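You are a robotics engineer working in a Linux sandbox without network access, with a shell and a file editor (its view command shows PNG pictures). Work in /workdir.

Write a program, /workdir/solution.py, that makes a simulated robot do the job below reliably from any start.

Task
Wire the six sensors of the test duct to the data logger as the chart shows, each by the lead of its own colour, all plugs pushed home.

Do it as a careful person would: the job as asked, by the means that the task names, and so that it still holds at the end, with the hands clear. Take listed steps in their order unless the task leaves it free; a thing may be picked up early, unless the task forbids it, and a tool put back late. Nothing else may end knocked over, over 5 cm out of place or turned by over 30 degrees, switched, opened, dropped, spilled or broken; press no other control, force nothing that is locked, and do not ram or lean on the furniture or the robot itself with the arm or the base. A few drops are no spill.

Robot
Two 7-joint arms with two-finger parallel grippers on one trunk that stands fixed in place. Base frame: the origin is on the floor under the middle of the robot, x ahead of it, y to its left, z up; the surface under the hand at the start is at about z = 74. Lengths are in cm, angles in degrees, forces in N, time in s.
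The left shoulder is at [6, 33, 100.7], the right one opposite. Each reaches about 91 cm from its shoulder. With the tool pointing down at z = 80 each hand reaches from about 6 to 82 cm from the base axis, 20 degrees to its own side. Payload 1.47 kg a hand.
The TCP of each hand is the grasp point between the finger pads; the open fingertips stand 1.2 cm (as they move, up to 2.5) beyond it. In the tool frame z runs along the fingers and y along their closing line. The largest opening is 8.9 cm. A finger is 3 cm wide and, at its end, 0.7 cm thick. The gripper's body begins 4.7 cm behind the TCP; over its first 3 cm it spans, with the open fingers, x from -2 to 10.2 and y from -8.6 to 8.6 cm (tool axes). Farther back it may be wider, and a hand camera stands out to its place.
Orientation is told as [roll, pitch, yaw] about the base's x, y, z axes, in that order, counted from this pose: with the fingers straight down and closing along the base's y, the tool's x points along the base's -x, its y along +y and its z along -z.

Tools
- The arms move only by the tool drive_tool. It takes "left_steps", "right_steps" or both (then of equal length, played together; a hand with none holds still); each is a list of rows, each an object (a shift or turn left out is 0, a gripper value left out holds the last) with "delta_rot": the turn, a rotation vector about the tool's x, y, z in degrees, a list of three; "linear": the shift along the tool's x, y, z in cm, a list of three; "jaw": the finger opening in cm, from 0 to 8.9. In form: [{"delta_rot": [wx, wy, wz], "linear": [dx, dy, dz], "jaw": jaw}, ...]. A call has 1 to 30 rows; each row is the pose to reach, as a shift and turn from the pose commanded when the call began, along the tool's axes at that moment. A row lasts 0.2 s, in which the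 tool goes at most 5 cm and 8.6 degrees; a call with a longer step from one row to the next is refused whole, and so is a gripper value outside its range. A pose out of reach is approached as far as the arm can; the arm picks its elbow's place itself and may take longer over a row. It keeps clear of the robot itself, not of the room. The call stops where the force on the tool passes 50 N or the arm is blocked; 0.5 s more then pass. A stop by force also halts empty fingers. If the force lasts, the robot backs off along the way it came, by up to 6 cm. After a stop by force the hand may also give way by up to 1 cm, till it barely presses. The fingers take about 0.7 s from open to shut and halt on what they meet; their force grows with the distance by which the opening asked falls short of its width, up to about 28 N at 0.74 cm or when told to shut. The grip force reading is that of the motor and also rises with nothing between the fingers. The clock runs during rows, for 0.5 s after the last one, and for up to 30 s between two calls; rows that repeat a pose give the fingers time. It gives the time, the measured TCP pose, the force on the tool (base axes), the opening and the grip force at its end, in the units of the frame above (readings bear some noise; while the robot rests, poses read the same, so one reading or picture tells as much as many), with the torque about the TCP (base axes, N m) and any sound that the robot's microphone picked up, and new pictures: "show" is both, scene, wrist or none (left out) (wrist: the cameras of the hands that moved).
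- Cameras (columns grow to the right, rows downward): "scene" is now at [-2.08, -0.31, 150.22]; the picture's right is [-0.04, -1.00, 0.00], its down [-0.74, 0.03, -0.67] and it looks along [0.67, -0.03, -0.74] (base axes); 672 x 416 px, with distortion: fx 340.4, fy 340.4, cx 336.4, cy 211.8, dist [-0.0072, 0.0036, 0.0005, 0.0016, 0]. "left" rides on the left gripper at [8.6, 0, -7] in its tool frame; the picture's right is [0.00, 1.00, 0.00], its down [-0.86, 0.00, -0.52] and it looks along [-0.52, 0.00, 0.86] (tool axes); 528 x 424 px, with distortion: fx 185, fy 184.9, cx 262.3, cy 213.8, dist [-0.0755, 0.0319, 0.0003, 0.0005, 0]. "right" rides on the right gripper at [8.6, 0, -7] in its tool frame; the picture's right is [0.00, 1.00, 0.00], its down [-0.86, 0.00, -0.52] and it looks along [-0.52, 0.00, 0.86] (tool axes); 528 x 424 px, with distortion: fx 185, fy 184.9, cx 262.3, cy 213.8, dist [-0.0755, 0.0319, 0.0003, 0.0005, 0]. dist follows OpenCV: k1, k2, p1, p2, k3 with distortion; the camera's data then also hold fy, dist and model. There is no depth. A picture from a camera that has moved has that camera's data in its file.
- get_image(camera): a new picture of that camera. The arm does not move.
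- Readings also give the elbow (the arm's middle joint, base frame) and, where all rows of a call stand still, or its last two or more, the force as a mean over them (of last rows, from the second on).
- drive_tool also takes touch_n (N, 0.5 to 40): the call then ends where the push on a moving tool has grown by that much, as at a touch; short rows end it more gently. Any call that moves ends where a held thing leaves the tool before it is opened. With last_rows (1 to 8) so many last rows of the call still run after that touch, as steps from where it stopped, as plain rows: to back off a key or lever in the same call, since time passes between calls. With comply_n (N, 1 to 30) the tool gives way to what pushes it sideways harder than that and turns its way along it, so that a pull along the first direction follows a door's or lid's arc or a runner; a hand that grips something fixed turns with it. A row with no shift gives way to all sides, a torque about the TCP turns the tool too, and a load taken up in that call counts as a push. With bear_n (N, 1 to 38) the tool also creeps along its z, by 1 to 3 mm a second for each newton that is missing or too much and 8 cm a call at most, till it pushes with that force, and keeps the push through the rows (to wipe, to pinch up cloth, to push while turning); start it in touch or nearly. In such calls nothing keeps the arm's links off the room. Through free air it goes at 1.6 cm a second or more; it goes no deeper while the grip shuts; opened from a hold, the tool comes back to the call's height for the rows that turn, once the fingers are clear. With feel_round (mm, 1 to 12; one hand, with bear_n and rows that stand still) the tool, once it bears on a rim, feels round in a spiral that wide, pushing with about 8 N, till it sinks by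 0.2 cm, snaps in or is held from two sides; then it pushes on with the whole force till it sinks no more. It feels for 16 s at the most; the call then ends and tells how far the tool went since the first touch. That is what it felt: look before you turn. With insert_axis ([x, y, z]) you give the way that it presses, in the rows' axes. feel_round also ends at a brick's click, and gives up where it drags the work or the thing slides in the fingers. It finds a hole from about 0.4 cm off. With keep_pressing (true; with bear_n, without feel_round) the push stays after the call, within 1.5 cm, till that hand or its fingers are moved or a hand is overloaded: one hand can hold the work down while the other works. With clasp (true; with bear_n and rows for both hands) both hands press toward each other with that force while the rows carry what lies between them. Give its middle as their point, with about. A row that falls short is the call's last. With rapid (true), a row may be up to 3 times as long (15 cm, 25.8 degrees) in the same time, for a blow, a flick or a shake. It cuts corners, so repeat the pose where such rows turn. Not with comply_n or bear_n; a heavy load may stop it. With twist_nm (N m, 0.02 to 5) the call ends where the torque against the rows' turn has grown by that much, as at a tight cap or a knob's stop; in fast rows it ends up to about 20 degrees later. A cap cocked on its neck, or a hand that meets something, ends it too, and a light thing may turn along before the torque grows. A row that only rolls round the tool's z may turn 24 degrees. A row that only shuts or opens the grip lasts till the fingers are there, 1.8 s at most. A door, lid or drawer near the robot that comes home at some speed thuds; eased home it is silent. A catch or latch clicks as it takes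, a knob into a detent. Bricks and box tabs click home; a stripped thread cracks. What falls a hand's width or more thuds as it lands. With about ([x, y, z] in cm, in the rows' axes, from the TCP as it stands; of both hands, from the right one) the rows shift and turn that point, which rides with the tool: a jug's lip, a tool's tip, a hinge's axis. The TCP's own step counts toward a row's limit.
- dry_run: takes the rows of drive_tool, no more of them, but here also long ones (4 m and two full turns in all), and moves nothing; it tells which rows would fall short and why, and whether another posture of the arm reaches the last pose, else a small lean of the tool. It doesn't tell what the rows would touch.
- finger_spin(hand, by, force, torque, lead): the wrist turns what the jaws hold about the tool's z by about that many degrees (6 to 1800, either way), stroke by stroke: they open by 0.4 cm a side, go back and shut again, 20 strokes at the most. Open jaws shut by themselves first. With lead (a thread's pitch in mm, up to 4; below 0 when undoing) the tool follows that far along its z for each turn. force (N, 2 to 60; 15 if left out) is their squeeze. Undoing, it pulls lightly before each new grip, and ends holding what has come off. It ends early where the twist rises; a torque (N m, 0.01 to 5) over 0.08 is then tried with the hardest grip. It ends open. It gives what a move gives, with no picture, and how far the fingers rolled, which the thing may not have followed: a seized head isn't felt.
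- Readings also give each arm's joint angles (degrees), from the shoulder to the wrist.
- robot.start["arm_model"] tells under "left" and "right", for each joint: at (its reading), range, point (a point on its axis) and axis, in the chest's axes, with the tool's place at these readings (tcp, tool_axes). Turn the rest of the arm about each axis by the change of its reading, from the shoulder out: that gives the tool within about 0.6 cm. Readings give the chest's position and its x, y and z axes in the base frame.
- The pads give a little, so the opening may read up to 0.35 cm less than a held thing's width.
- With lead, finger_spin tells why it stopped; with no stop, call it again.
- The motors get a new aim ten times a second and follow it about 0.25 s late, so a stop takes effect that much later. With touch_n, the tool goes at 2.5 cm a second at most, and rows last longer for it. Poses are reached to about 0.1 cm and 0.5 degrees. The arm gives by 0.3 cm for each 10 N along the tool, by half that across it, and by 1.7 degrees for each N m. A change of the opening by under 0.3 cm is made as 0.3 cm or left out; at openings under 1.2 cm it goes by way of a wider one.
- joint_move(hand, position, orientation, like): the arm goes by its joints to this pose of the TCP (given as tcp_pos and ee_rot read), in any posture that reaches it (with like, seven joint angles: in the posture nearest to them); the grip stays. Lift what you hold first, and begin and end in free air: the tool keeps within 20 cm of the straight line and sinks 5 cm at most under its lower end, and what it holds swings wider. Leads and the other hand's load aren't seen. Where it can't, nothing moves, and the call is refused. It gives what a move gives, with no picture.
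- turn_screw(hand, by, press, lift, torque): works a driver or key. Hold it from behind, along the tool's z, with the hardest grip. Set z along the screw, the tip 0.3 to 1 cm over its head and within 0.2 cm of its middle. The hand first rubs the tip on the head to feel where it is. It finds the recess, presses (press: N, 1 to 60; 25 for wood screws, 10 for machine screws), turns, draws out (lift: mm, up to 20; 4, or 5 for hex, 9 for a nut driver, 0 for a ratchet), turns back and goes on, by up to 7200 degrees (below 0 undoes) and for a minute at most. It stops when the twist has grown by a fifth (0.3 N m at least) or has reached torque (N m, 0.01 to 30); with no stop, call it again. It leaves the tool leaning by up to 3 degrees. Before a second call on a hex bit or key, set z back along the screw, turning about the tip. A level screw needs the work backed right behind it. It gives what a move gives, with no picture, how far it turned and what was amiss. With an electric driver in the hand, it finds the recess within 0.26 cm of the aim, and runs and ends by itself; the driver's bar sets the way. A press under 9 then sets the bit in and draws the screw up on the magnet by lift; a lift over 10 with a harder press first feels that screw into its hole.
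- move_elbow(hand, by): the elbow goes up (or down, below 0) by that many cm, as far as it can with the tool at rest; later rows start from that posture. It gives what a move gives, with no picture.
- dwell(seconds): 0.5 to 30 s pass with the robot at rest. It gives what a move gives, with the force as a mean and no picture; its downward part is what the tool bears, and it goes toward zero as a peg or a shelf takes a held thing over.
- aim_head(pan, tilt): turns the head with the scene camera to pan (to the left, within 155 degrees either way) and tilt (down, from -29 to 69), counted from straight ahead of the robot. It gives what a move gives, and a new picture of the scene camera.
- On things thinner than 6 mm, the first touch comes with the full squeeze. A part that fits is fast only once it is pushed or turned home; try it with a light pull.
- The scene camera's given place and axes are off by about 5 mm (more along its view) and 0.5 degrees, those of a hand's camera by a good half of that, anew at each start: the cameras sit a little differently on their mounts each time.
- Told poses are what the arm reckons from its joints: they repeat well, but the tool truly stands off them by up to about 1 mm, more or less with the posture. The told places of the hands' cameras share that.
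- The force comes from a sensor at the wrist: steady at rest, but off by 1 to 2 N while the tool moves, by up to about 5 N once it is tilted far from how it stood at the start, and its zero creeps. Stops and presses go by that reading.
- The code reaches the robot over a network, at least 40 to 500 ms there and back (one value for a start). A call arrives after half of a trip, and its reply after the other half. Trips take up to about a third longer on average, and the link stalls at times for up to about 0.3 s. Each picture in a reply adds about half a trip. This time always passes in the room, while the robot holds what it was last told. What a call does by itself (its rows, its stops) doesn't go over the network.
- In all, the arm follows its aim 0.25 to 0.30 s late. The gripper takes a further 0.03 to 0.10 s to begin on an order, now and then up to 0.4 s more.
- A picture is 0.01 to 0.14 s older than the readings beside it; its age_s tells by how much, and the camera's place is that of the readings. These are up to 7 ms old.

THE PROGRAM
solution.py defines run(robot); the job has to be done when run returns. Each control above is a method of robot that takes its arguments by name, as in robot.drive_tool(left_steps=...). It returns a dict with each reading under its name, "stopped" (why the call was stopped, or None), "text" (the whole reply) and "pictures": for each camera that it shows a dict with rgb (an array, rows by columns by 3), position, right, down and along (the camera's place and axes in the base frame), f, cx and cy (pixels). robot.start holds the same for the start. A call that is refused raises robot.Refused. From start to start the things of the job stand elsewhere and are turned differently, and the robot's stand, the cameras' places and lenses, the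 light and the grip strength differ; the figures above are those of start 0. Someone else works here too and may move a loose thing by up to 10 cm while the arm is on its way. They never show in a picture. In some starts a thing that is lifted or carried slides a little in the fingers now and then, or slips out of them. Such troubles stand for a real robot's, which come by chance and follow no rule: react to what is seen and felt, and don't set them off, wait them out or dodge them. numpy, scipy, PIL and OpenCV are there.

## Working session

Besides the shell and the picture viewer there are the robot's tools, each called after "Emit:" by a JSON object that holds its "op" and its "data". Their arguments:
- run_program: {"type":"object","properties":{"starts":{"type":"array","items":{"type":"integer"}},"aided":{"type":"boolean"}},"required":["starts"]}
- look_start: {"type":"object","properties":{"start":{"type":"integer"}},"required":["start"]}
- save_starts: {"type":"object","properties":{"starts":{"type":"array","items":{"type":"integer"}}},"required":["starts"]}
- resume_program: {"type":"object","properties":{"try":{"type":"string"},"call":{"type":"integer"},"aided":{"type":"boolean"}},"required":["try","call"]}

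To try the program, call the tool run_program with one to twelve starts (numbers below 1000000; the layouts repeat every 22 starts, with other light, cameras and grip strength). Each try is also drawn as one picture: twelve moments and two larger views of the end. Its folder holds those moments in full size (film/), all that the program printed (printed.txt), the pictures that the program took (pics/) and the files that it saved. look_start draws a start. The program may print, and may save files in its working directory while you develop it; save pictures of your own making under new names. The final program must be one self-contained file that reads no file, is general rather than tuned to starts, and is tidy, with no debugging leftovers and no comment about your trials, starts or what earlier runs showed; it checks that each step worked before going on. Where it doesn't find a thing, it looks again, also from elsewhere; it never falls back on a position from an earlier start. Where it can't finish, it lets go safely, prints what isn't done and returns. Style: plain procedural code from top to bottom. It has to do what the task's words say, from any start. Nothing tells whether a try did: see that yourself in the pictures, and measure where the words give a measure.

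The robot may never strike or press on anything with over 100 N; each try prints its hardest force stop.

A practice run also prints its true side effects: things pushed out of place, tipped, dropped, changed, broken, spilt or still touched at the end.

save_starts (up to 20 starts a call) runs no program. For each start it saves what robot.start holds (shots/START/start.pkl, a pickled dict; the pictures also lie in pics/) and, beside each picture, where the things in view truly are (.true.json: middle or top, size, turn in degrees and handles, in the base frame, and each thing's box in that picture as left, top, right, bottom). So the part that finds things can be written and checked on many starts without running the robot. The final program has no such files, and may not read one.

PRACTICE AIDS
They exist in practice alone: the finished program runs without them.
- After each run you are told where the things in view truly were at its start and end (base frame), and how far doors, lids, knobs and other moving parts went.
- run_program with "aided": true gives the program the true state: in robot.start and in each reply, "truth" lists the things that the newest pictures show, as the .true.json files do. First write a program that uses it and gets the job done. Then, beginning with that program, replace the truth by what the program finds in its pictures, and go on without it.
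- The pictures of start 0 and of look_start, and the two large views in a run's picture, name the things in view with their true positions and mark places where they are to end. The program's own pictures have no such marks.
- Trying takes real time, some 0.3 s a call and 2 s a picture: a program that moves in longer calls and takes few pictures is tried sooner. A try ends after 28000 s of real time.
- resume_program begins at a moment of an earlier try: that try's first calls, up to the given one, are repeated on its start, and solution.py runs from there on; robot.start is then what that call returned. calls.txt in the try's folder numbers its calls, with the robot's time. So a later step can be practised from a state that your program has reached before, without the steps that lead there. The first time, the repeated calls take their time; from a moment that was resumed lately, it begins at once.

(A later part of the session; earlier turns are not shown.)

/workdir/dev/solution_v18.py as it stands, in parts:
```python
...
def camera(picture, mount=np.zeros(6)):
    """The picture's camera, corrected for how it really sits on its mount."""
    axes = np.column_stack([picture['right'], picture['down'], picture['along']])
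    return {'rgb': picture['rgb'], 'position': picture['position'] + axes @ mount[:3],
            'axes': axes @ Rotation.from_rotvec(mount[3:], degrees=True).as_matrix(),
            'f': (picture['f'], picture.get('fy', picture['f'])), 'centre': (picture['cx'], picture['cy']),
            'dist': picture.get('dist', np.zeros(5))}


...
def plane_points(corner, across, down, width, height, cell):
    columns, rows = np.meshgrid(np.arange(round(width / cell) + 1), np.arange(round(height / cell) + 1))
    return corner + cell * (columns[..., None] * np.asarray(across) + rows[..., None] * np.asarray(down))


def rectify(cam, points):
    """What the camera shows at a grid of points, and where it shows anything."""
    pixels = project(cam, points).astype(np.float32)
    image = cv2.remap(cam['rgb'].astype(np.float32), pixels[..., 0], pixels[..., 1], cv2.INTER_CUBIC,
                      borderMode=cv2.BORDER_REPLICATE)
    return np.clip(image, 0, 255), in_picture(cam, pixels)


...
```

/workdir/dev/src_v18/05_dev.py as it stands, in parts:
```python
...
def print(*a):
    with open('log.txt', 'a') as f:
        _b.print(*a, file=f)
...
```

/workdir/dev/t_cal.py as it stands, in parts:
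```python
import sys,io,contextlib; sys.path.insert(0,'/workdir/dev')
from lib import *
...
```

```bash
cd /workdir && cat > dev/orange.py <<'EOF'
"""Montage of the last inspection pictures of the orange plugs, rectified at socket height, and retry counts."""
import sys, glob, json, os
import numpy as np, cv2
sys.path.insert(0, '/workdir')
import importlib.util
spec = importlib.util.spec_from_file_location('S', '/workdir/dev/solution_v18.py'); S = importlib.util.module_from_spec(spec); spec.loader.exec_module(S)

def load(path):
    d = json.load(open(path[:-4] + '.json'))
    d['rgb'] = cv2.imread(path)[..., ::-1].copy()
    for k in ('position', 'right', 'down', 'along'):
        d[k] = np.array(d[k], float)
    return d

tiles = []
for run in sys.argv[2:]:
    row = []
    for hand, k in (('left', -2), ('right', -1)):
        pic = load(sorted(glob.glob(f'{run}/pics/*_{hand}.png'))[k])
        cam = S.camera(pic)
        t = (79 - cam['position'][2]) / pic['along'][2]
        mid = cam['position'] + t * pic['along']
        x0 = round((cam['position'][0] + 15) / 5) * 5
        pts = S.plane_points(np.array([cam['position'][0] + 17.5, cam['position'][1] + (5.5 if hand == 'left' else 9), 79.0]), [0, -1, 0], [-1, 0, 0], 12.4, 8, 0.04)
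        img = S.rectify(cam, pts)[0].astype(np.uint8).copy()
        cv2.putText(img, os.path.basename(run)[4:] + ' ' + hand, (3, 195), 0, 0.45, (255, 255, 0), 1)
        row.append(img)
    tiles.append(np.hstack(row))
    # carry pictures: the camera is low (pin before a socket)
    carries = sum(1 for f in glob.glob(f'{run}/pics/*_left.json') + glob.glob(f'{run}/pics/*_right.json')
                  if 86.5 < json.load(open(f))['position'][2] < 89.5)
    print(run, 'scene pictures', len(glob.glob(f'{run}/pics/*_scene.png')), 'low pictures', carries)
while len(tiles) % 2:
    tiles.append(np.zeros_like(tiles[0]))
cv2.imwrite(sys.argv[1], np.vstack([np.hstack(tiles[i:i + 2]) for i in range(0, len(tiles), 2)])[..., ::-1])
EOF
python3 dev/orange.py /tmp/orange_021.png runs/021_start*
```

```text
runs/021_start110 scene pictures 14 low pictures 27
runs/021_start111 scene pictures 15 low pictures 29
runs/021_start112 scene pictures 15 low pictures 29
runs/021_start113 scene pictures 14 low pictures 28
runs/021_start114 scene pictures 14 low pictures 28
runs/021_start115 scene pictures 14 low pictures 29
runs/021_start116 scene pictures 14 low pictures 26
runs/021_start117 scene pictures 14 low pictures 28
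runs/021_start118 scene pictures 14 low pictures 25
runs/021_start119 scene pictures 14 low pictures 26
runs/021_start120 scene pictures 14 low pictures 28
```

View /tmp/orange_021.png

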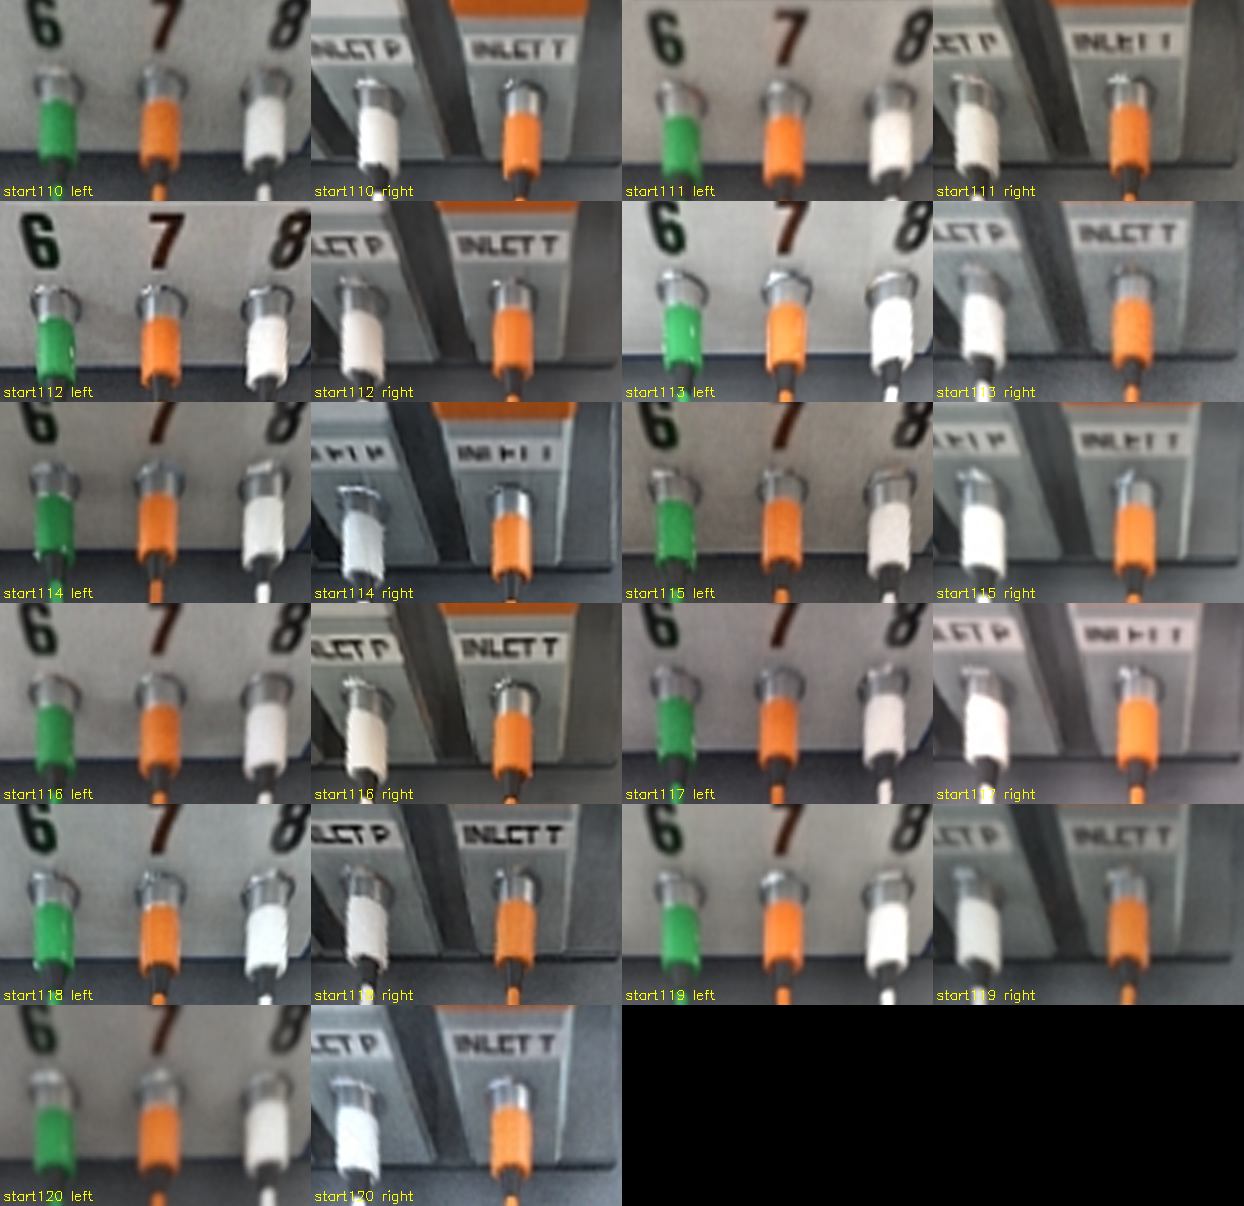

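Emit:
{"op": "run_program", "data": {"starts": [121,122,123,124,125,126,127,128,129,130,131]}}

```text
start 121: the program ran to its end; ended at 493 s after 303 calls; force stops 0; side effects: none; picture: runs/022_start121/film.png
truly, at the start (base frame, cm): red lead middle [50.9, -29.2, 74.3]; red plug middle [51.8, 6.6, 74.7], turned 177.0 degrees; red plug middle [51.2, -65.0, 74.7], turned 0.0 degrees; yellow lead middle [60.2, -18.6, 74.4]; yellow plug middle [56.9, 17.6, 74.7], turned 3.0 degrees; yellow plug middle [60.6, -54.8, 74.7], turned 174.0 degrees; green lead middle [34.9, -24.5, 74.3]; green plug middle [34.4, 12.9, 74.7], turned -179.0 degrees; green plug middle [35.5, -61.8, 74.7], turned 1.0 degrees; blue lead middle [52.1, -14.6, 74.4]; blue plug middle [49.3, 19.8, 74.7], turned 169.0 degrees; blue plug middle [54.7, -49.5, 74.7], turned 5.0 degrees; white lead middle [42.0, -9.1, 74.3]; white plug middle [41.6, 27.5, 74.7], turned 1.0 degrees; white plug middle [42.4, -45.6, 74.7], turned -179.0 degrees; orange lead middle [60.3, -19.1, 74.3]
truly, at the end (base frame, cm): red lead middle [47.6, -11.2, 75.8]; red plug middle [64.5, 5.9, 79.0], turned 88.0 degrees; red plug middle [64.5, -24.0, 79.0], turned 92.0 degrees; yellow lead middle [58.5, -13.0, 75.8]; yellow plug middle [64.4, 14.3, 79.0], turned 90.0 degrees; yellow plug middle [64.3, -30.0, 79.0], turned -89.0 degrees; green lead middle [46.0, -21.7, 76.1]; green plug middle [64.4, -6.7, 79.0], turned -72.0 degrees; green plug middle [64.5, -36.0, 79.0], turned -90.0 degrees; blue lead middle [49.5, -19.8, 75.7]; blue plug middle [64.5, 1.7, 79.0], turned 89.0 degrees; blue plug middle [64.4, -42.0, 79.0], turned 91.0 degrees; white lead middle [47.1, -31.2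, 75.8]; white plug middle [64.5, -15.1, 79.0], turned -90.0 degrees; white plug middle [64.5, -48.0, 79.0], turned -118.0 degrees; orange lead middle [58.0, -25.6, 75.8]
All six leads are plugged home at both ends.

start 122: the program ran to its end; ended at 626 s after 379 calls; force stops 0; side effects: none; picture: runs/022_start122/film.png
truly, at the start (base frame, cm): red lead middle [52.0, 2.7, 74.3]; red plug middle [49.0, 37.9, 74.7], turned -178.0 degrees; red plug middle [55.3, -32.5, 74.7], turned 2.0 degrees; yellow lead middle [57.7, -12.7, 74.3]; yellow plug middle [55.8, 23.8, 74.7], turned -177.0 degrees; yellow plug middle [59.6, -49.3, 74.7], turned 3.0 degrees; green lead middle [44.3, -17.5, 74.5]; green plug middle [42.2, 17.6, 74.7], turned -154.0 degrees; green plug middle [40.6, -53.1, 74.7], turned 9.0 degrees; blue lead middle [52.0, -3.3, 74.5]; blue plug middle [47.8, 31.8, 74.7], turned -178.0 degrees; blue plug middle [54.4, -38.6, 74.7], turned 4.0 degrees; white lead middle [38.2, -2.4, 74.4]; white plug middle [39.7, 33.8, 74.7], turned -14.0 degrees; white plug middle [43.1, -38.4, 74.7], turned -158.0 degrees; orange lead middle [48.0, -11.6, 74.3]
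truly, at the end (base frame, cm): red lead middle [50.8, 1.2, 76.1]; red plug middle [59.5, 15.9, 79.0], turned -90.0 degrees; red plug middle [59.4, -14.1, 79.0], turned 91.0 degrees; yellow lead middle [54.2, -2.9, 75.7]; yellow plug middle [59.4, 24.3, 79.0], turned -87.0 degrees; yellow plug middle [59.4, -20.0, 79.0], turned -89.0 degrees; green lead middle [42.3, -14.9, 75.8]; green plug middle [59.5, 3.3, 79.0], turned 89.0 degrees; green plug middle [59.3, -26.0, 79.0], turned 91.0 degrees; blue lead middle [45.3, -9.3, 75.8]; blue plug middle [59.3, 11.7, 79.0], turned -89.0 degrees; blue plug middle [59.5, -32.0, 79.0], turned -92.0 degrees; white lead middle [42.5, -18.2, 75.9]; white plug middle [59.5, -5.1, 79.0], turned -90.0 degrees; white plug middle [59.4, -38.0, 79.0], turned -92.0 degrees; orange lead middle [43.3, -21.4, 75.6]
All six leads are plugged home at both ends.

start 123: the program ran to its end; ended at 512 s after 320 calls; force stops 0; side effects: none; picture: runs/022_start123/film.png
truly, at the start (base frame, cm): red lead middle [59.6, -20.7, 74.4]; red plug middle [65.9, 14.3, 74.7], turned 161.0 degrees; red plug middle [56.4, -56.3, 74.7], turned -1.0 degrees; yellow lead middle [61.1, -0.5, 74.3]; yellow plug middle [59.4, 35.7, 74.7], turned -177.0 degrees; yellow plug middle [63.4, -36.8, 74.7], turned -2.0 degrees; green lead middle [44.7, 2.1, 74.3]; green plug middle [45.5, 39.4, 74.7], turned 179.0 degrees; green plug middle [44.0, -35.3, 74.7], turned -1.0 degrees; blue lead middle [56.6, -11.3, 74.3]; blue plug middle [52.8, 24.2, 74.7], turned -172.0 degrees; blue plug middle [62.5, -46.5, 74.7], turned 9.0 degrees; white lead middle [52.0, -18.4, 74.3]; white plug middle [51.1, 18.1, 74.7], turned 3.0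 degrees; white plug middle [52.0, -55.0, 74.7], turned -180.0 degrees; orange lead middle [64.7, -9.7, 74.3]
truly, at the end (base frame, cm): red lead middle [55.0, -6.0, 76.1]; red plug middle [69.5, 15.9, 79.0], turned 89.0 degrees; red plug middle [69.5, -14.0, 79.0], turned 92.0 degrees; yellow lead middle [54.6, 1.1, 75.6]; yellow plug middle [69.4, 24.3, 79.0], turned -88.0 degrees; yellow plug middle [69.4, -20.0, 79.0], turned 93.0 degrees; green lead middle [51.5, -11.2, 76.1]; green plug middle [69.4, 3.3, 79.0], turned -90.0 degrees; green plug middle [69.4, -26.0, 79.0], turned 152.0 degrees; blue lead middle [54.5, -10.2, 75.8]; blue plug middle [69.5, 11.7, 79.0], turned -90.0 degrees; blue plug middle [69.5, -32.0, 79.0], turned -163.0 degrees; white lead middle [52.3, -18.7, 75.9]; white plug middle [69.5, -5.1, 79.0], turned -90.0 degrees; white plug middle [69.5, -38.0, 79.0], turned -93.0 degrees; orange lead middle [57.8, -17.9, 75.9]
All six leads are plugged home at both ends.

start 124: the program ran to its end; ended at 505 s after 313 calls; force stops 0; side effects: none; picture: runs/022_start124/film.png
truly, at the start (base frame, cm): red lead middle [52.7, -10.8, 74.4]; red plug middle [55.6, 24.6, 74.7], turned -173.0 degrees; red plug middle [48.5, -46.1, 74.7], turned 0.0 degrees; yellow lead middle [66.2, -23.1, 74.4]; yellow plug middle [62.3, 12.8, 74.7], turned 178.0 degrees; yellow plug middle [69.3, -59.2, 74.7], turned 5.0 degrees; green lead middle [43.1, -8.1, 74.3]; green plug middle [42.2, 29.3, 74.7], turned -178.0 degrees; green plug middle [44.0, -45.5, 74.7], turned 1.0 degrees; blue lead middle [51.4, -15.9, 74.3]; blue plug middle [49.8, 18.4, 74.7], turned -19.0 degrees; blue plug middle [53.4, -51.1, 74.7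], turned -177.0 degrees; white lead middle [49.0, -22.5, 74.3]; white plug middle [53.1, 12.0, 74.7], turned -25.0 degrees; white plug middle [49.8, -58.4, 74.7], turned 174.0 degrees; orange lead middle [62.9, -20.2, 74.3]
truly, at the end (base frame, cm): red lead middle [54.1, -13.6, 76.0]; red plug middle [69.5, 5.9, 79.0], turned 88.0 degrees; red plug middle [69.4, -24.0, 79.0], turned 91.0 degrees; yellow lead middle [59.8, -11.8, 75.6]; yellow plug middle [69.5, 14.3, 79.0], turned -88.0 degrees; yellow plug middle [69.5, -30.0, 79.0], turned -90.0 degrees; green lead middle [51.1, -20.3, 75.9]; green plug middle [69.4, -6.7, 79.0], turned -91.0 degrees; green plug middle [69.5, -36.0, 79.0], turned 153.0 degrees; blue lead middle [54.2, -20.1, 75.9]; blue plug middle [69.4, 1.7, 79.0], turned -89.0 degrees; blue plug middle [69.5, -42.0, 79.0], turned -92.0 degrees; white lead middle [53.5, -28.8, 75.8]; white plug middle [69.4, -15.1, 79.0], turned -90.0 degrees; white plug middle [69.5, -48.0, 79.0], turned -92.0 degrees; orange lead middle [61.2, -27.3, 76.0]
All six leads are plugged home at both ends.

start 125: the program ran to its end; ended at 520 s after 314 calls; force stops 0; side effects: none; picture: runs/022_start125/film.png
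truly, at the start (base frame, cm): red lead middle [53.1, -4.5, 74.3]; red plug middle [54.8, 31.2, 74.7], turned 177.0 degrees; red plug middle [51.3, -40.2, 74.7], turned -2.0 degrees; yellow lead middle [49.3, -1.8, 74.3]; yellow plug middle [50.7, 34.2, 74.7], turned -172.0 degrees; yellow plug middle [47.3, -37.1, 74.7], turned -167.0 degrees; green lead middle [42.3, -6.8, 74.3]; green plug middle [41.3, 30.6, 74.7], turned -178.0 degrees; green plug middle [43.3, -44.1, 74.7], turned 1.0 degrees; blue lead middle [53.7, -13.5, 74.3]; blue plug middle [56.3, 22.2, 74.7], turned -9.0 degrees; blue plug middle [52.2, -49.2, 74.7], turned 178.0 degrees; white lead middle [47.8, -22.2, 74.4]; white plug middle [45.3, 13.9, 74.7], turned 176.0 degrees; white plug middle [51.8, -58.4, 74.7], turned 5.0 degrees; orange lead middle [64.2, -16.2, 74.3]
truly, at the end (base frame, cm): red lead middle [52.8, -8.4, 76.0]; red plug middle [69.3, 10.9, 78.9], turned -84.0 degrees; red plug middle [69.5, -19.0, 79.0], turned -91.0 degrees; yellow lead middle [53.8, -3.7, 75.9]; yellow plug middle [69.5, 19.3, 79.0], turned -90.0 degrees; yellow plug middle [69.5, -25.0, 79.0], turned -92.0 degrees; green lead middle [51.2, -15.0, 76.0]; green plug middle [69.4, -1.7, 79.0], turned 90.0 degrees; green plug middle [69.5, -31.0, 79.0], turned 91.0 degrees; blue lead middle [54.5, -14.3, 75.9]; blue plug middle [69.4, 6.7, 79.0], turned -88.0 degrees; blue plug middle [69.3, -37.0, 79.0], turned -90.0 degrees; white lead middle [52.8, -24.4, 75.8]; white plug middle [69.4, -10.1, 79.0], turned 118.0 degrees; white plug middle [69.4, -43.0, 78.9], turned 93.0 degrees; orange lead middle [54.2, -26.5, 75.6]
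All six leads are plugged home at both ends.

start 126: the program ran to its end; ended at 648 s after 369 calls; force stops 0; side effects: none; picture: runs/022_start126/film.png
truly, at the start (base frame, cm): red lead middle [56.4, -17.6, 74.6]; red plug middle [61.1, 17.4, 74.7], turned 3.0 degrees; red plug middle [52.7, -52.6, 74.7], turned 179.0 degrees; yellow lead middle [58.2, -3.2, 74.3]; yellow plug middle [56.6, 32.3, 74.7], turned 170.0 degrees; yellow plug middle [60.4, -38.9, 74.7], turned 2.0 degrees; green lead middle [40.6, -16.4, 74.3]; green plug middle [38.1, 20.9, 74.7], turned 4.0 degrees; green plug middle [43.0, -53.7, 74.7], turned -176.0 degrees; blue lead middle [53.7, -11.8, 74.4]; blue plug middle [49.4, 23.5, 74.7], turned 2.0 degrees; blue plug middle [60.1, -46.9, 74.7], turned -175.0 degrees; white lead middle [45.4, -1.7, 74.4]; white plug middle [49.5, 34.6, 74.7], turned -7.0 degrees; white plug middle [39.3, -37.7, 74.7], turned 169.0 degrees; orange lead middle [55.4, -10.8, 74.5]
truly, at the end (base frame, cm): red lead middle [53.9, -8.5, 76.3]; red plug middle [64.5, 15.9, 79.0], turned -84.0 degrees; red plug middle [64.5, -14.0, 79.0], turned -89.0 degrees; yellow lead middle [54.1, -2.0, 76.0]; yellow plug middle [64.4, 24.3, 79.0], turned -87.0 degrees; yellow plug middle [64.3, -20.1, 79.0], turned 94.0 degrees; green lead middle [46.3, -10.0, 76.2]; green plug middle [64.5, 3.3, 79.0], turned -91.0 degrees; green plug middle [64.4, -26.0, 79.0], turned -90.0 degrees; blue lead middle [52.4, -11.6, 75.8]; blue plug middle [64.5, 11.7, 79.0], turned -89.0 degrees; blue plug middle [64.4, -32.0, 79.0], turned -92.0 degrees; white lead middle [47.4, -19.3, 75.8]; white plug middle [64.4, -5.1, 79.0], turned 89.0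 degrees; white plug middle [64.5, -38.0, 79.0], turned 91.0 degrees; orange lead middle [54.5, -15.7, 76.1]
All six leads are plugged home at both ends.

start 127: the program ran to its end; ended at 519 s after 321 calls; force stops 0; side effects: none; picture: runs/022_start127/film.png
truly, at the start (base frame, cm): red lead middle [48.6, -26.8, 74.3]; red plug middle [55.8, 7.8, 74.7], turned 175.0 degrees; red plug middle [43.1, -61.9, 74.7], turned -11.0 degrees; yellow lead middle [51.8, -2.1, 74.4]; yellow plug middle [53.3, 33.0, 74.7], turned 4.0 degrees; yellow plug middle [49.7, -36.1, 74.7], turned 146.0 degrees; green lead middle [31.4, -11.9, 74.3]; green plug middle [31.1, 25.5, 74.7], turned -179.0 degrees; green plug middle [31.7, -49.3, 74.7], turned 0.0 degrees; blue lead middle [39.9, -3.3, 74.4]; blue plug middle [32.3, 31.3, 74.7], turned 9.0 degrees; blue plug middle [42.3, -38.3, 74.7], turned 173.0 degrees; white lead middle [40.2, -18.5, 74.3]; white plug middle [38.4, 17.4, 74.7], turned -158.0 degrees; white plug middle [38.6, -54.8, 74.7], turned 0.0 degrees; orange lead middle [53.8, -2.7, 74.5]
truly, at the end (base frame, cm): red lead middle [44.7, -10.5, 75.9]; red plug middle [59.4, 10.9, 79.0], turned 89.0 degrees; red plug middle [59.4, -19.0, 79.0], turned 93.0 degrees; yellow lead middle [43.9, -3.4, 75.9]; yellow plug middle [59.5, 19.3, 79.0], turned -87.0 degrees; yellow plug middle [59.5, -25.0, 79.0], turned -92.0 degrees; green lead middle [41.1, -15.6, 75.9]; green plug middle [59.5, -1.7, 79.0], turned -90.0 degrees; green plug middle [59.4, -31.0, 79.0], turned 103.0 degrees; blue lead middle [44.1, -14.4, 75.9]; blue plug middle [59.5, 6.7, 79.0], turned -90.0 degrees; blue plug middle [59.4, -37.0, 79.0],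 turned -94.0 degrees; white lead middle [43.0, -22.6, 76.0]; white plug middle [59.5, -10.1, 79.0], turned 89.0 degrees; white plug middle [59.4, -43.0, 79.0], turned 92.0 degrees; orange lead middle [43.7, -25.5, 75.8]
All six leads are plugged home at both ends.

start 128: the program ran to its end; ended at 529 s after 309 calls; force stops 0; side effects: none; picture: runs/022_start128/film.png
truly, at the start (base frame, cm): red lead middle [44.3, -12.2, 74.4]; red plug middle [45.6, 23.2, 74.7], turned 0.0 degrees; red plug middle [44.0, -47.7, 74.7], turned -180.0 degrees; yellow lead middle [58.5, -21.1, 74.4]; yellow plug middle [47.7, 13.0, 74.7], turned 38.0 degrees; yellow plug middle [63.1, -57.3, 74.7], turned -173.0 degrees; green lead middle [34.7, -5.2, 74.3]; green plug middle [34.4, 32.2, 74.7], turned -179.0 degrees; green plug middle [35.0, -42.5, 74.7], turned 0.0 degrees; blue lead middle [45.0, -4.0, 74.4]; blue plug middle [42.0, 31.1, 74.7], turned 177.0 degrees; blue plug middle [47.8, -39.0, 74.7], turned 8.0 degrees; white lead middle [38.1, -12.5, 74.3]; white plug middle [37.8, 24.0, 74.7], turned 1.0 degrees; white plug middle [38.5, -49.1, 74.7], turned -179.0 degrees; orange lead middle [53.5, -1.1, 74.3]
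truly, at the end (base frame, cm): red lead middle [49.5, -9.4, 75.9]; red plug middle [64.5, 10.9, 79.0], turned -87.0 degrees; red plug middle [64.4, -19.0, 79.0], turned -91.0 degrees; yellow lead middle [54.1, -8.4, 75.8]; yellow plug middle [64.4, 19.3, 78.9], turned -90.0 degrees; yellow plug middle [64.4, -25.1, 79.0], turned -89.0 degrees; green lead middle [46.3, -14.5, 76.0]; green plug middle [64.5, -1.7, 79.0], turned -90.0 degrees; green plug middle [64.5, -31.0, 79.0], turned -92.0 degrees; blue lead middle [49.4, -13.7, 76.0]; blue plug middle [64.4, 6.7, 79.0], turned 89.0 degrees; blue plug middle [64.3, -37.0, 79.0], turned 91.0 degrees; white lead middle [47.1, -25.3, 75.9]; white plug middle [64.4, -10.1, 78.9], turned 79.0 degrees; white plug middle [64.5, -43.0, 79.0], turned 90.0 degrees; orange lead middle [54.1, -21.1, 76.6]
All six leads are plugged home at both ends.

start 129: the program ran to its end; ended at 1029 s after 524 calls; force stops 0; side effects: none; picture: runs/022_start129/film.png
truly, at the start (base frame, cm): red lead middle [41.7, 10.5, 74.4]; red plug middle [36.8, 45.7, 74.7], turned -171.0 degrees; red plug middle [45.7, -24.7, 74.7], turned 1.0 degrees; yellow lead middle [57.4, 6.8, 74.3]; yellow plug middle [56.9, 43.3, 74.7], turned -179.0 degrees; yellow plug middle [58.0, -29.8, 74.7], turned 1.0 degrees; green lead middle [43.2, -9.6, 74.3]; green plug middle [31.1, 25.3, 74.5], turned 22.0 degrees; green plug middle [49.0, -46.4, 74.7], turned -173.0 degrees; blue lead middle [60.0, -0.1, 74.3]; blue plug middle [59.7, 35.7, 74.7], turned 0.0 degrees; blue plug middle [60.3, -35.9, 74.7], turned -6.0 degrees; white lead middle [44.3, -3.5, 74.4]; white plug middle [42.1, 32.3, 74.7], turned 17.0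 degrees; white plug middle [42.5, -39.8, 74.7], turned -179.0 degrees; orange lead middle [53.1, 13.7, 74.3]
truly, at the end (base frame, cm): red lead middle [47.6, 7.6, 75.8]; red plug middle [64.4, 25.9, 78.9], turned -83.0 degrees; red plug middle [64.5, -4.0, 79.0], turned -91.0 degrees; yellow lead middle [50.3, 9.4, 75.5]; yellow plug middle [64.5, 34.3, 79.0], turned -88.0 degrees; yellow plug middle [64.4, -10.0, 79.0], turned 107.0 degrees; green lead middle [46.7, -3.8, 75.8]; green plug middle [64.4, 13.3, 79.0], turned -87.0 degrees; green plug middle [64.5, -16.0, 79.0], turned -91.0 degrees; blue lead middle [50.0, 0.8, 75.7]; blue plug middle [64.5, 21.7, 79.0], turned -82.0 degrees; blue plug middle [64.4, -22.0, 79.0], turned 95.0 degrees; white lead middle [48.0, -8.4, 75.8]; white plug middle [64.4, 4.9, 79.0], turned -87.0 degrees; white plug middle [64.5, -28.0, 79.0], turned -93.0 degrees; orange lead middle [43.9, -13.4, 75.5]
Not done: the orange lead is not plugged home at its sensor.

start 130: the program ran to its end; ended at 570 s after 315 calls; force stops 0; side effects: none; picture: runs/022_start130/film.png
truly, at the start (base frame, cm): red lead middle [57.5, -20.6, 74.3]; red plug middle [55.6, 15.1, 74.7], turned -177.0 degrees; red plug middle [59.5, -56.3, 74.7], turned 3.0 degrees; yellow lead middle [66.7, -2.1, 74.4]; yellow plug middle [63.0, 34.1, 74.7], turned 5.0 degrees; yellow plug middle [68.8, -38.4, 74.7], turned -176.0 degrees; green lead middle [45.5, -0.2, 74.4]; green plug middle [48.9, 37.0, 74.7], turned -179.0 degrees; green plug middle [43.1, -37.5, 74.7], turned -4.0 degrees; blue lead middle [52.2, -11.7, 74.3]; blue plug middle [51.3, 24.1, 74.7], turned 0.0 degrees; blue plug middle [52.9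, -47.4, 74.7], turned -1.0 degrees; white lead middle [47.4, 0.8, 74.3]; white plug middle [43.3, 36.0, 74.7], turned -12.0 degrees; white plug middle [51.2, -35.1, 74.7], turned -176.0 degrees; orange lead middle [65.2, -10.1, 74.3]
truly, at the end (base frame, cm): red lead middle [54.8, -5.0, 75.8]; red plug middle [69.4, 15.9, 79.0], turned -87.0 degrees; red plug middle [69.5, -14.0, 79.0], turned -89.0 degrees; yellow lead middle [54.2, 1.5, 75.6]; yellow plug middle [69.5, 24.3, 79.0], turned -88.0 degrees; yellow plug middle [69.4, -20.0, 78.9], turned 96.0 degrees; green lead middle [54.5, -5.7, 76.1]; green plug middle [69.4, 3.3, 79.0], turned 91.0 degrees; green plug middle [69.4, -26.0, 79.0], turned 90.0 degrees; blue lead middle [54.2, -10.2, 76.0]; blue plug middle [69.4, 11.7, 79.0], turned 63.0 degrees; blue plug middle [69.4, -32.0, 79.0], turned -92.0 degrees; white lead middle [55.2, -16.1, 76.5]; white plug middle [69.5, -5.1, 79.0], turned -90.0 degrees; white plug middle [69.5, -38.0, 79.0], turned -92.0 degrees; orange lead middle [54.6, -19.6, 76.0]
All six leads are plugged home at both ends.

start 131: the program ran to its end; ended at 520 s after 298 calls; force stops 0; side effects: none; picture: runs/022_start131/film.png
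truly, at the start (base frame, cm): red lead middle [49.8, -0.9, 74.4]; red plug middle [50.6, 34.6, 74.7], turned -2.0 degrees; red plug middle [50.0, -36.4, 74.7], turned -173.0 degrees; yellow lead middle [66.5, -5.6, 74.5]; yellow plug middle [58.8, 29.8, 74.7], turned 23.0 degrees; yellow plug middle [69.1, -42.1, 74.7], turned -176.0 degrees; green lead middle [51.1, 9.3, 74.4]; green plug middle [56.6, 46.2, 74.7], turned 176.0 degrees; green plug middle [47.7, -27.3, 74.7], turned 9.0 degrees; blue lead middle [54.1, 0.0, 74.4]; blue plug middle [53.8, 35.7, 74.7], turned -170.0 degrees; blue plug middle [54.7, -35.8, 74.7], turned 3.0 degrees; white lead middle [49.3, -9.7, 74.4]; white plug middle [45.0, 26.4, 74.7], turned -175.0 degrees; white plug middle [54.9, -45.8, 74.7], turned 6.0 degrees; orange lead middle [63.3, 0.1, 74.3]
truly, at the end (base frame, cm): red lead middle [52.1, 9.5, 75.9]; red plug middle [69.4, 25.9, 79.0], turned -88.0 degrees; red plug middle [69.4, -4.0, 79.0], turned -87.0 degrees; yellow lead middle [54.0, 10.9, 75.8]; yellow plug middle [69.5, 34.3, 79.0], turned -90.0 degrees; yellow plug middle [69.5, -10.0, 79.0], turned -90.0 degrees; green lead middle [52.2, 1.4, 75.7]; green plug middle [69.5, 13.3, 79.0], turned 88.0 degrees; green plug middle [69.3, -16.0, 79.0], turned 90.0 degrees; blue lead middle [55.0, -2.0, 75.8]; blue plug middle [69.5, 21.7, 79.0], turned -88.0 degrees; blue plug middle [69.5, -22.0, 79.0], turned -91.0 degrees; white lead middle [52.6, -7.7, 75.8]; white plug middle [69.4, 4.9, 79.0], turned -89.0 degrees; white plug middle [69.3, -28.0, 79.0], turned 92.0 degrees; orange lead middle [59.8, -6.7, 76.2]
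All six leads are plugged home at both ends.
```

View /workdir/runs/022_start129/film.png

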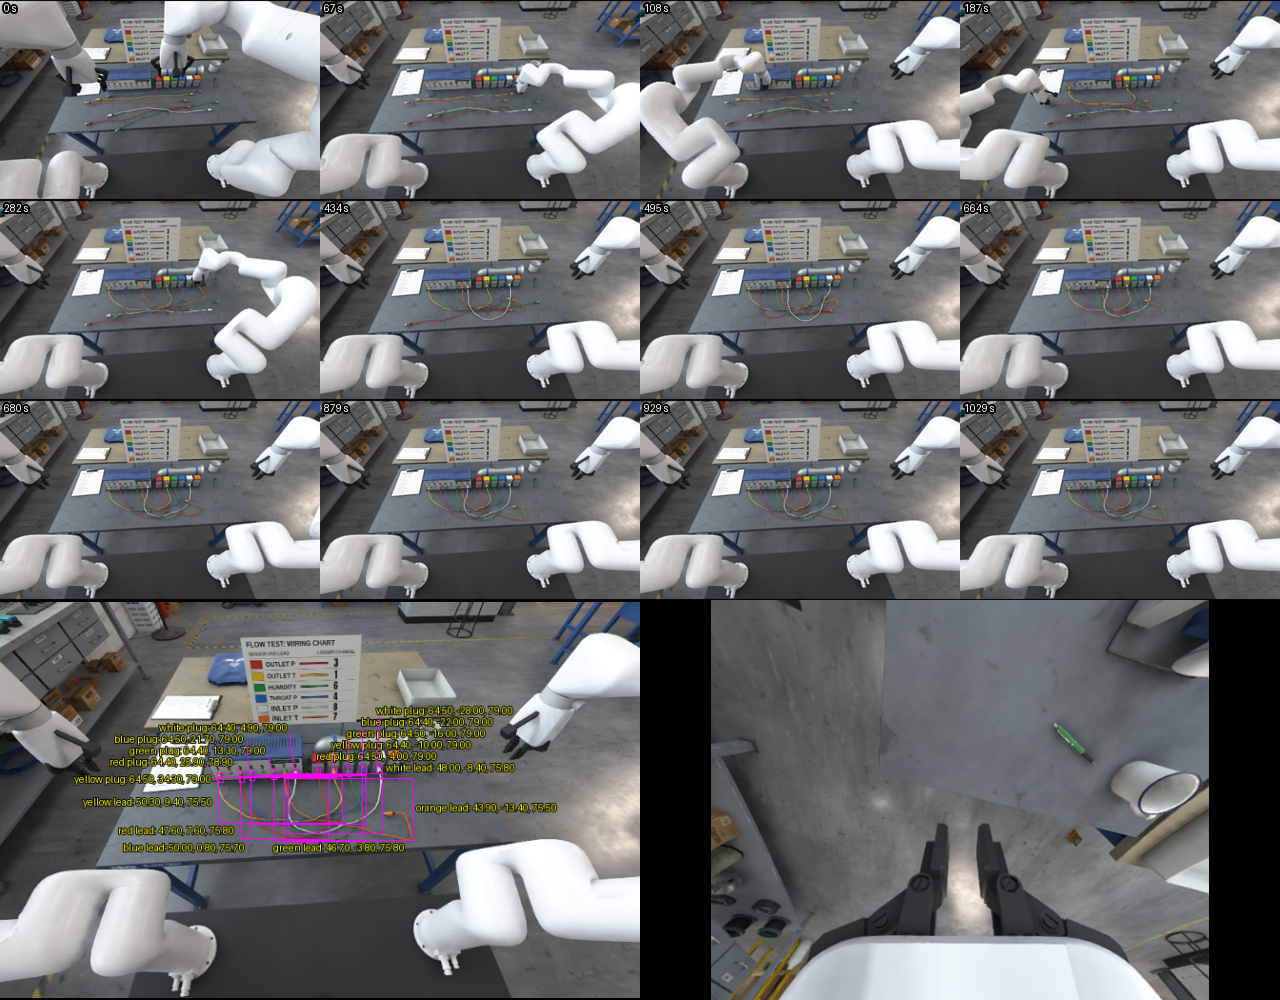

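```bash
cd /workdir && python3 dev/orange.py /tmp/orange_022.png runs/022_start*; ls runs/022_start129/pics | grep png | tr '\n' ' '; ls dev
```

```text
runs/022_start121 scene pictures 14 low pictures 26
runs/022_start122 scene pictures 14 low pictures 32
runs/022_start123 scene pictures 15 low pictures 30
runs/022_start124 scene pictures 14 low pictures 26
runs/022_start125 scene pictures 14 low pictures 27
runs/022_start126 scene pictures 14 low pictures 33
runs/022_start127 scene pictures 14 low pictures 28
runs/022_start128 scene pictures 16 low pictures 26
runs/022_start129 scene pictures 26 low pictures 36
runs/022_start130 scene pictures 14 low pictures 27
runs/022_start131 scene pictures 14 low pictures 27
000_left.png 000_right.png 000_scene.png 005_scene.png 006_left.png 006_right.png 007_left.png 007_right.png 009_left.png 009_right.png 010_left.png 010_right.png 014_right.png 017_scene.png 020_left.png 032_scene.png 035_right.png 036_right.png 044_right.png 056_scene.png 059_left.png 060_left.png 068_left.png 081_scene.png 084_right.png 085_right.png 091_right.png 104_scene.png 107_left.png 108_left.png 115_left.png 127_scene.png 130_left.png 131_left.png 138_left.png 149_scene.png 152_right.png 153_right.png 159_right.png 171_right.png 173_right.png 175_scene.png 177_right.png 178_right.png 184_right.png 211_right.png 212_right.png 214_scene.png 217_right.png 218_right.png 224_right.png 236_scene.png 239_left.png 240_left.png 245_left.png 256_scene.png 258_left.png 259_left.png 265_left.png 276_scene.png 279_right.png 280_right.png 285_right.png 296_scene.png 299_left.png 300_left.png 306_left.png 318_scene.png 321_right.png 322_right.png 331_right.png 332_right.png 343_right.png 344_right.png 350_right.png 361_scene.png 363_right.png 364_right.png 366_right.png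 367_right.png 380_right.png 381_right.png 383_right.png 384_right.png 390_right.png 406_right.png 407_right.png 410_scene.png 416_scene.png 419_right.png 420_right.png 423_scene.png 425_scene.png 427_scene.png 428_left.png 429_left.png 430_left.png 432_right.png 433_right.png 434_right.png 438_right.png 442_right.png 456_right.png 460_right.png 468_right.png 496_right.png 497_right.png 499_scene.png 501_scene.png 502_left.png 503_left.png 504_left.png 506_right.png 507_right.png 508_right.png 510_left.png 511_left.png 512_left.png 513_left.png 514_left.png 515_left.png 517_right.png 518_right.png 519_right.png 520_right.png 521_right.png 522_right.png 523_right.png 526_scene.png 527_left.png 528_left.png 529_left.png 531_right.png 532_right.png 533_right.png 535_left.png 536_left.png 537_left.png 538_left.png 539_left.png 540_left.png 542_right.png 543_right.png 544_right.png 545_right.png 546_right.png 547_right.png 548_right.png 551_scene.png 552_left.png 553_left.png 554_left.png 556_right.png 557_right.png 558_right.png 560_left.png 561_left.png 562_left.png 563_left.png 564_left.png 565_left.png 567_right.png 568_right.png 569_right.png 570_right.png 571_right.png 572_right.png 573_right.png 60_grasp_v1.py
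60_grasp_v2.py
arm.py
base0.py
base1.py
build.py
cals006.pkl
cam.py
kept.py
lib.py
log.py
log.sh
log2.py
mkworld.py
mont.py
orange.py
probe.py
solution_before_tidy.py
solution_v18.py
src_v13
src_v14
src_v16
src_v17
src_v18
survey.py
t_cal.py
t_edge.py
t_gap.py
t_gap2.py
t_gap3.py
t_insp.py
t_scene.py
t_scores.py
t_scores2.py
v.py
```

```bash
cd /workdir && cat dev/mont.py | head -30; python3 - <<'EOF'
import cv2, numpy as np
d='runs/022_start129/pics/'
names='152 153 159 171 173 177 178 184 211 212 217 218'.split()
tiles=[]
for n in names:
    im=cv2.imread(d+n+'_right.png')[40:340,84:444].copy()
    cv2.putText(im,n,(4,16),0,0.6,(0,255,255),2); tiles.append(im)
cv2.imwrite('/tmp/a.png',np.vstack([np.hstack(tiles[i:i+4]) for i in range(0,12,4)]))
names='363 364 366 367 380 381 383 384 390 406 407 419 420 433 438 442 456 460 468 496'.split()
tiles=[]
for n in names:
    im=cv2.imread(d+n+'_right.png')[40:340,84:444].copy()
    cv2.putText(im,n,(4,16),0,0.6,(0,255,255),2); tiles.append(im)
cv2.imwrite('/tmp/b.png',np.vstack([np.hstack(tiles[i:i+4]) for i in range(0,20,4)]))
EOF
```

```text
import cv2, numpy as np, sys
def mont(files, out, cols=2, scale=1.0, labels=True):
    ims=[]
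    for f in files:
        im=cv2.imread(f) if isinstance(f,str) else f
        if scale!=1: im=cv2.resize(im,None,fx=scale,fy=scale,interpolation=cv2.INTER_CUBIC if scale>1 else cv2.INTER_AREA)
        if labels and isinstance(f,str): cv2.putText(im,'/'.join(f.split('/')[-3:]),(4,14),cv2.FONT_HERSHEY_SIMPLEX,0.45,(0,255,255),1)
        ims.append(im)
    h=max(i.shape[0] for i in ims); w=max(i.shape[1] for i in ims)
    rows=(len(ims)+cols-1)//cols
    M=np.zeros((rows*h,cols*w,3),np.uint8)
    for k,i in enumerate(ims):
        M[(k//cols)*h:(k//cols)*h+i.shape[0],(k%cols)*w:(k%cols)*w+i.shape[1]]=i
    cv2.imwrite(out,M)
if __name__=='__main__':
    mont(sys.argv[4:],sys.argv[1],int(sys.argv[2]),float(sys.argv[3]))
```

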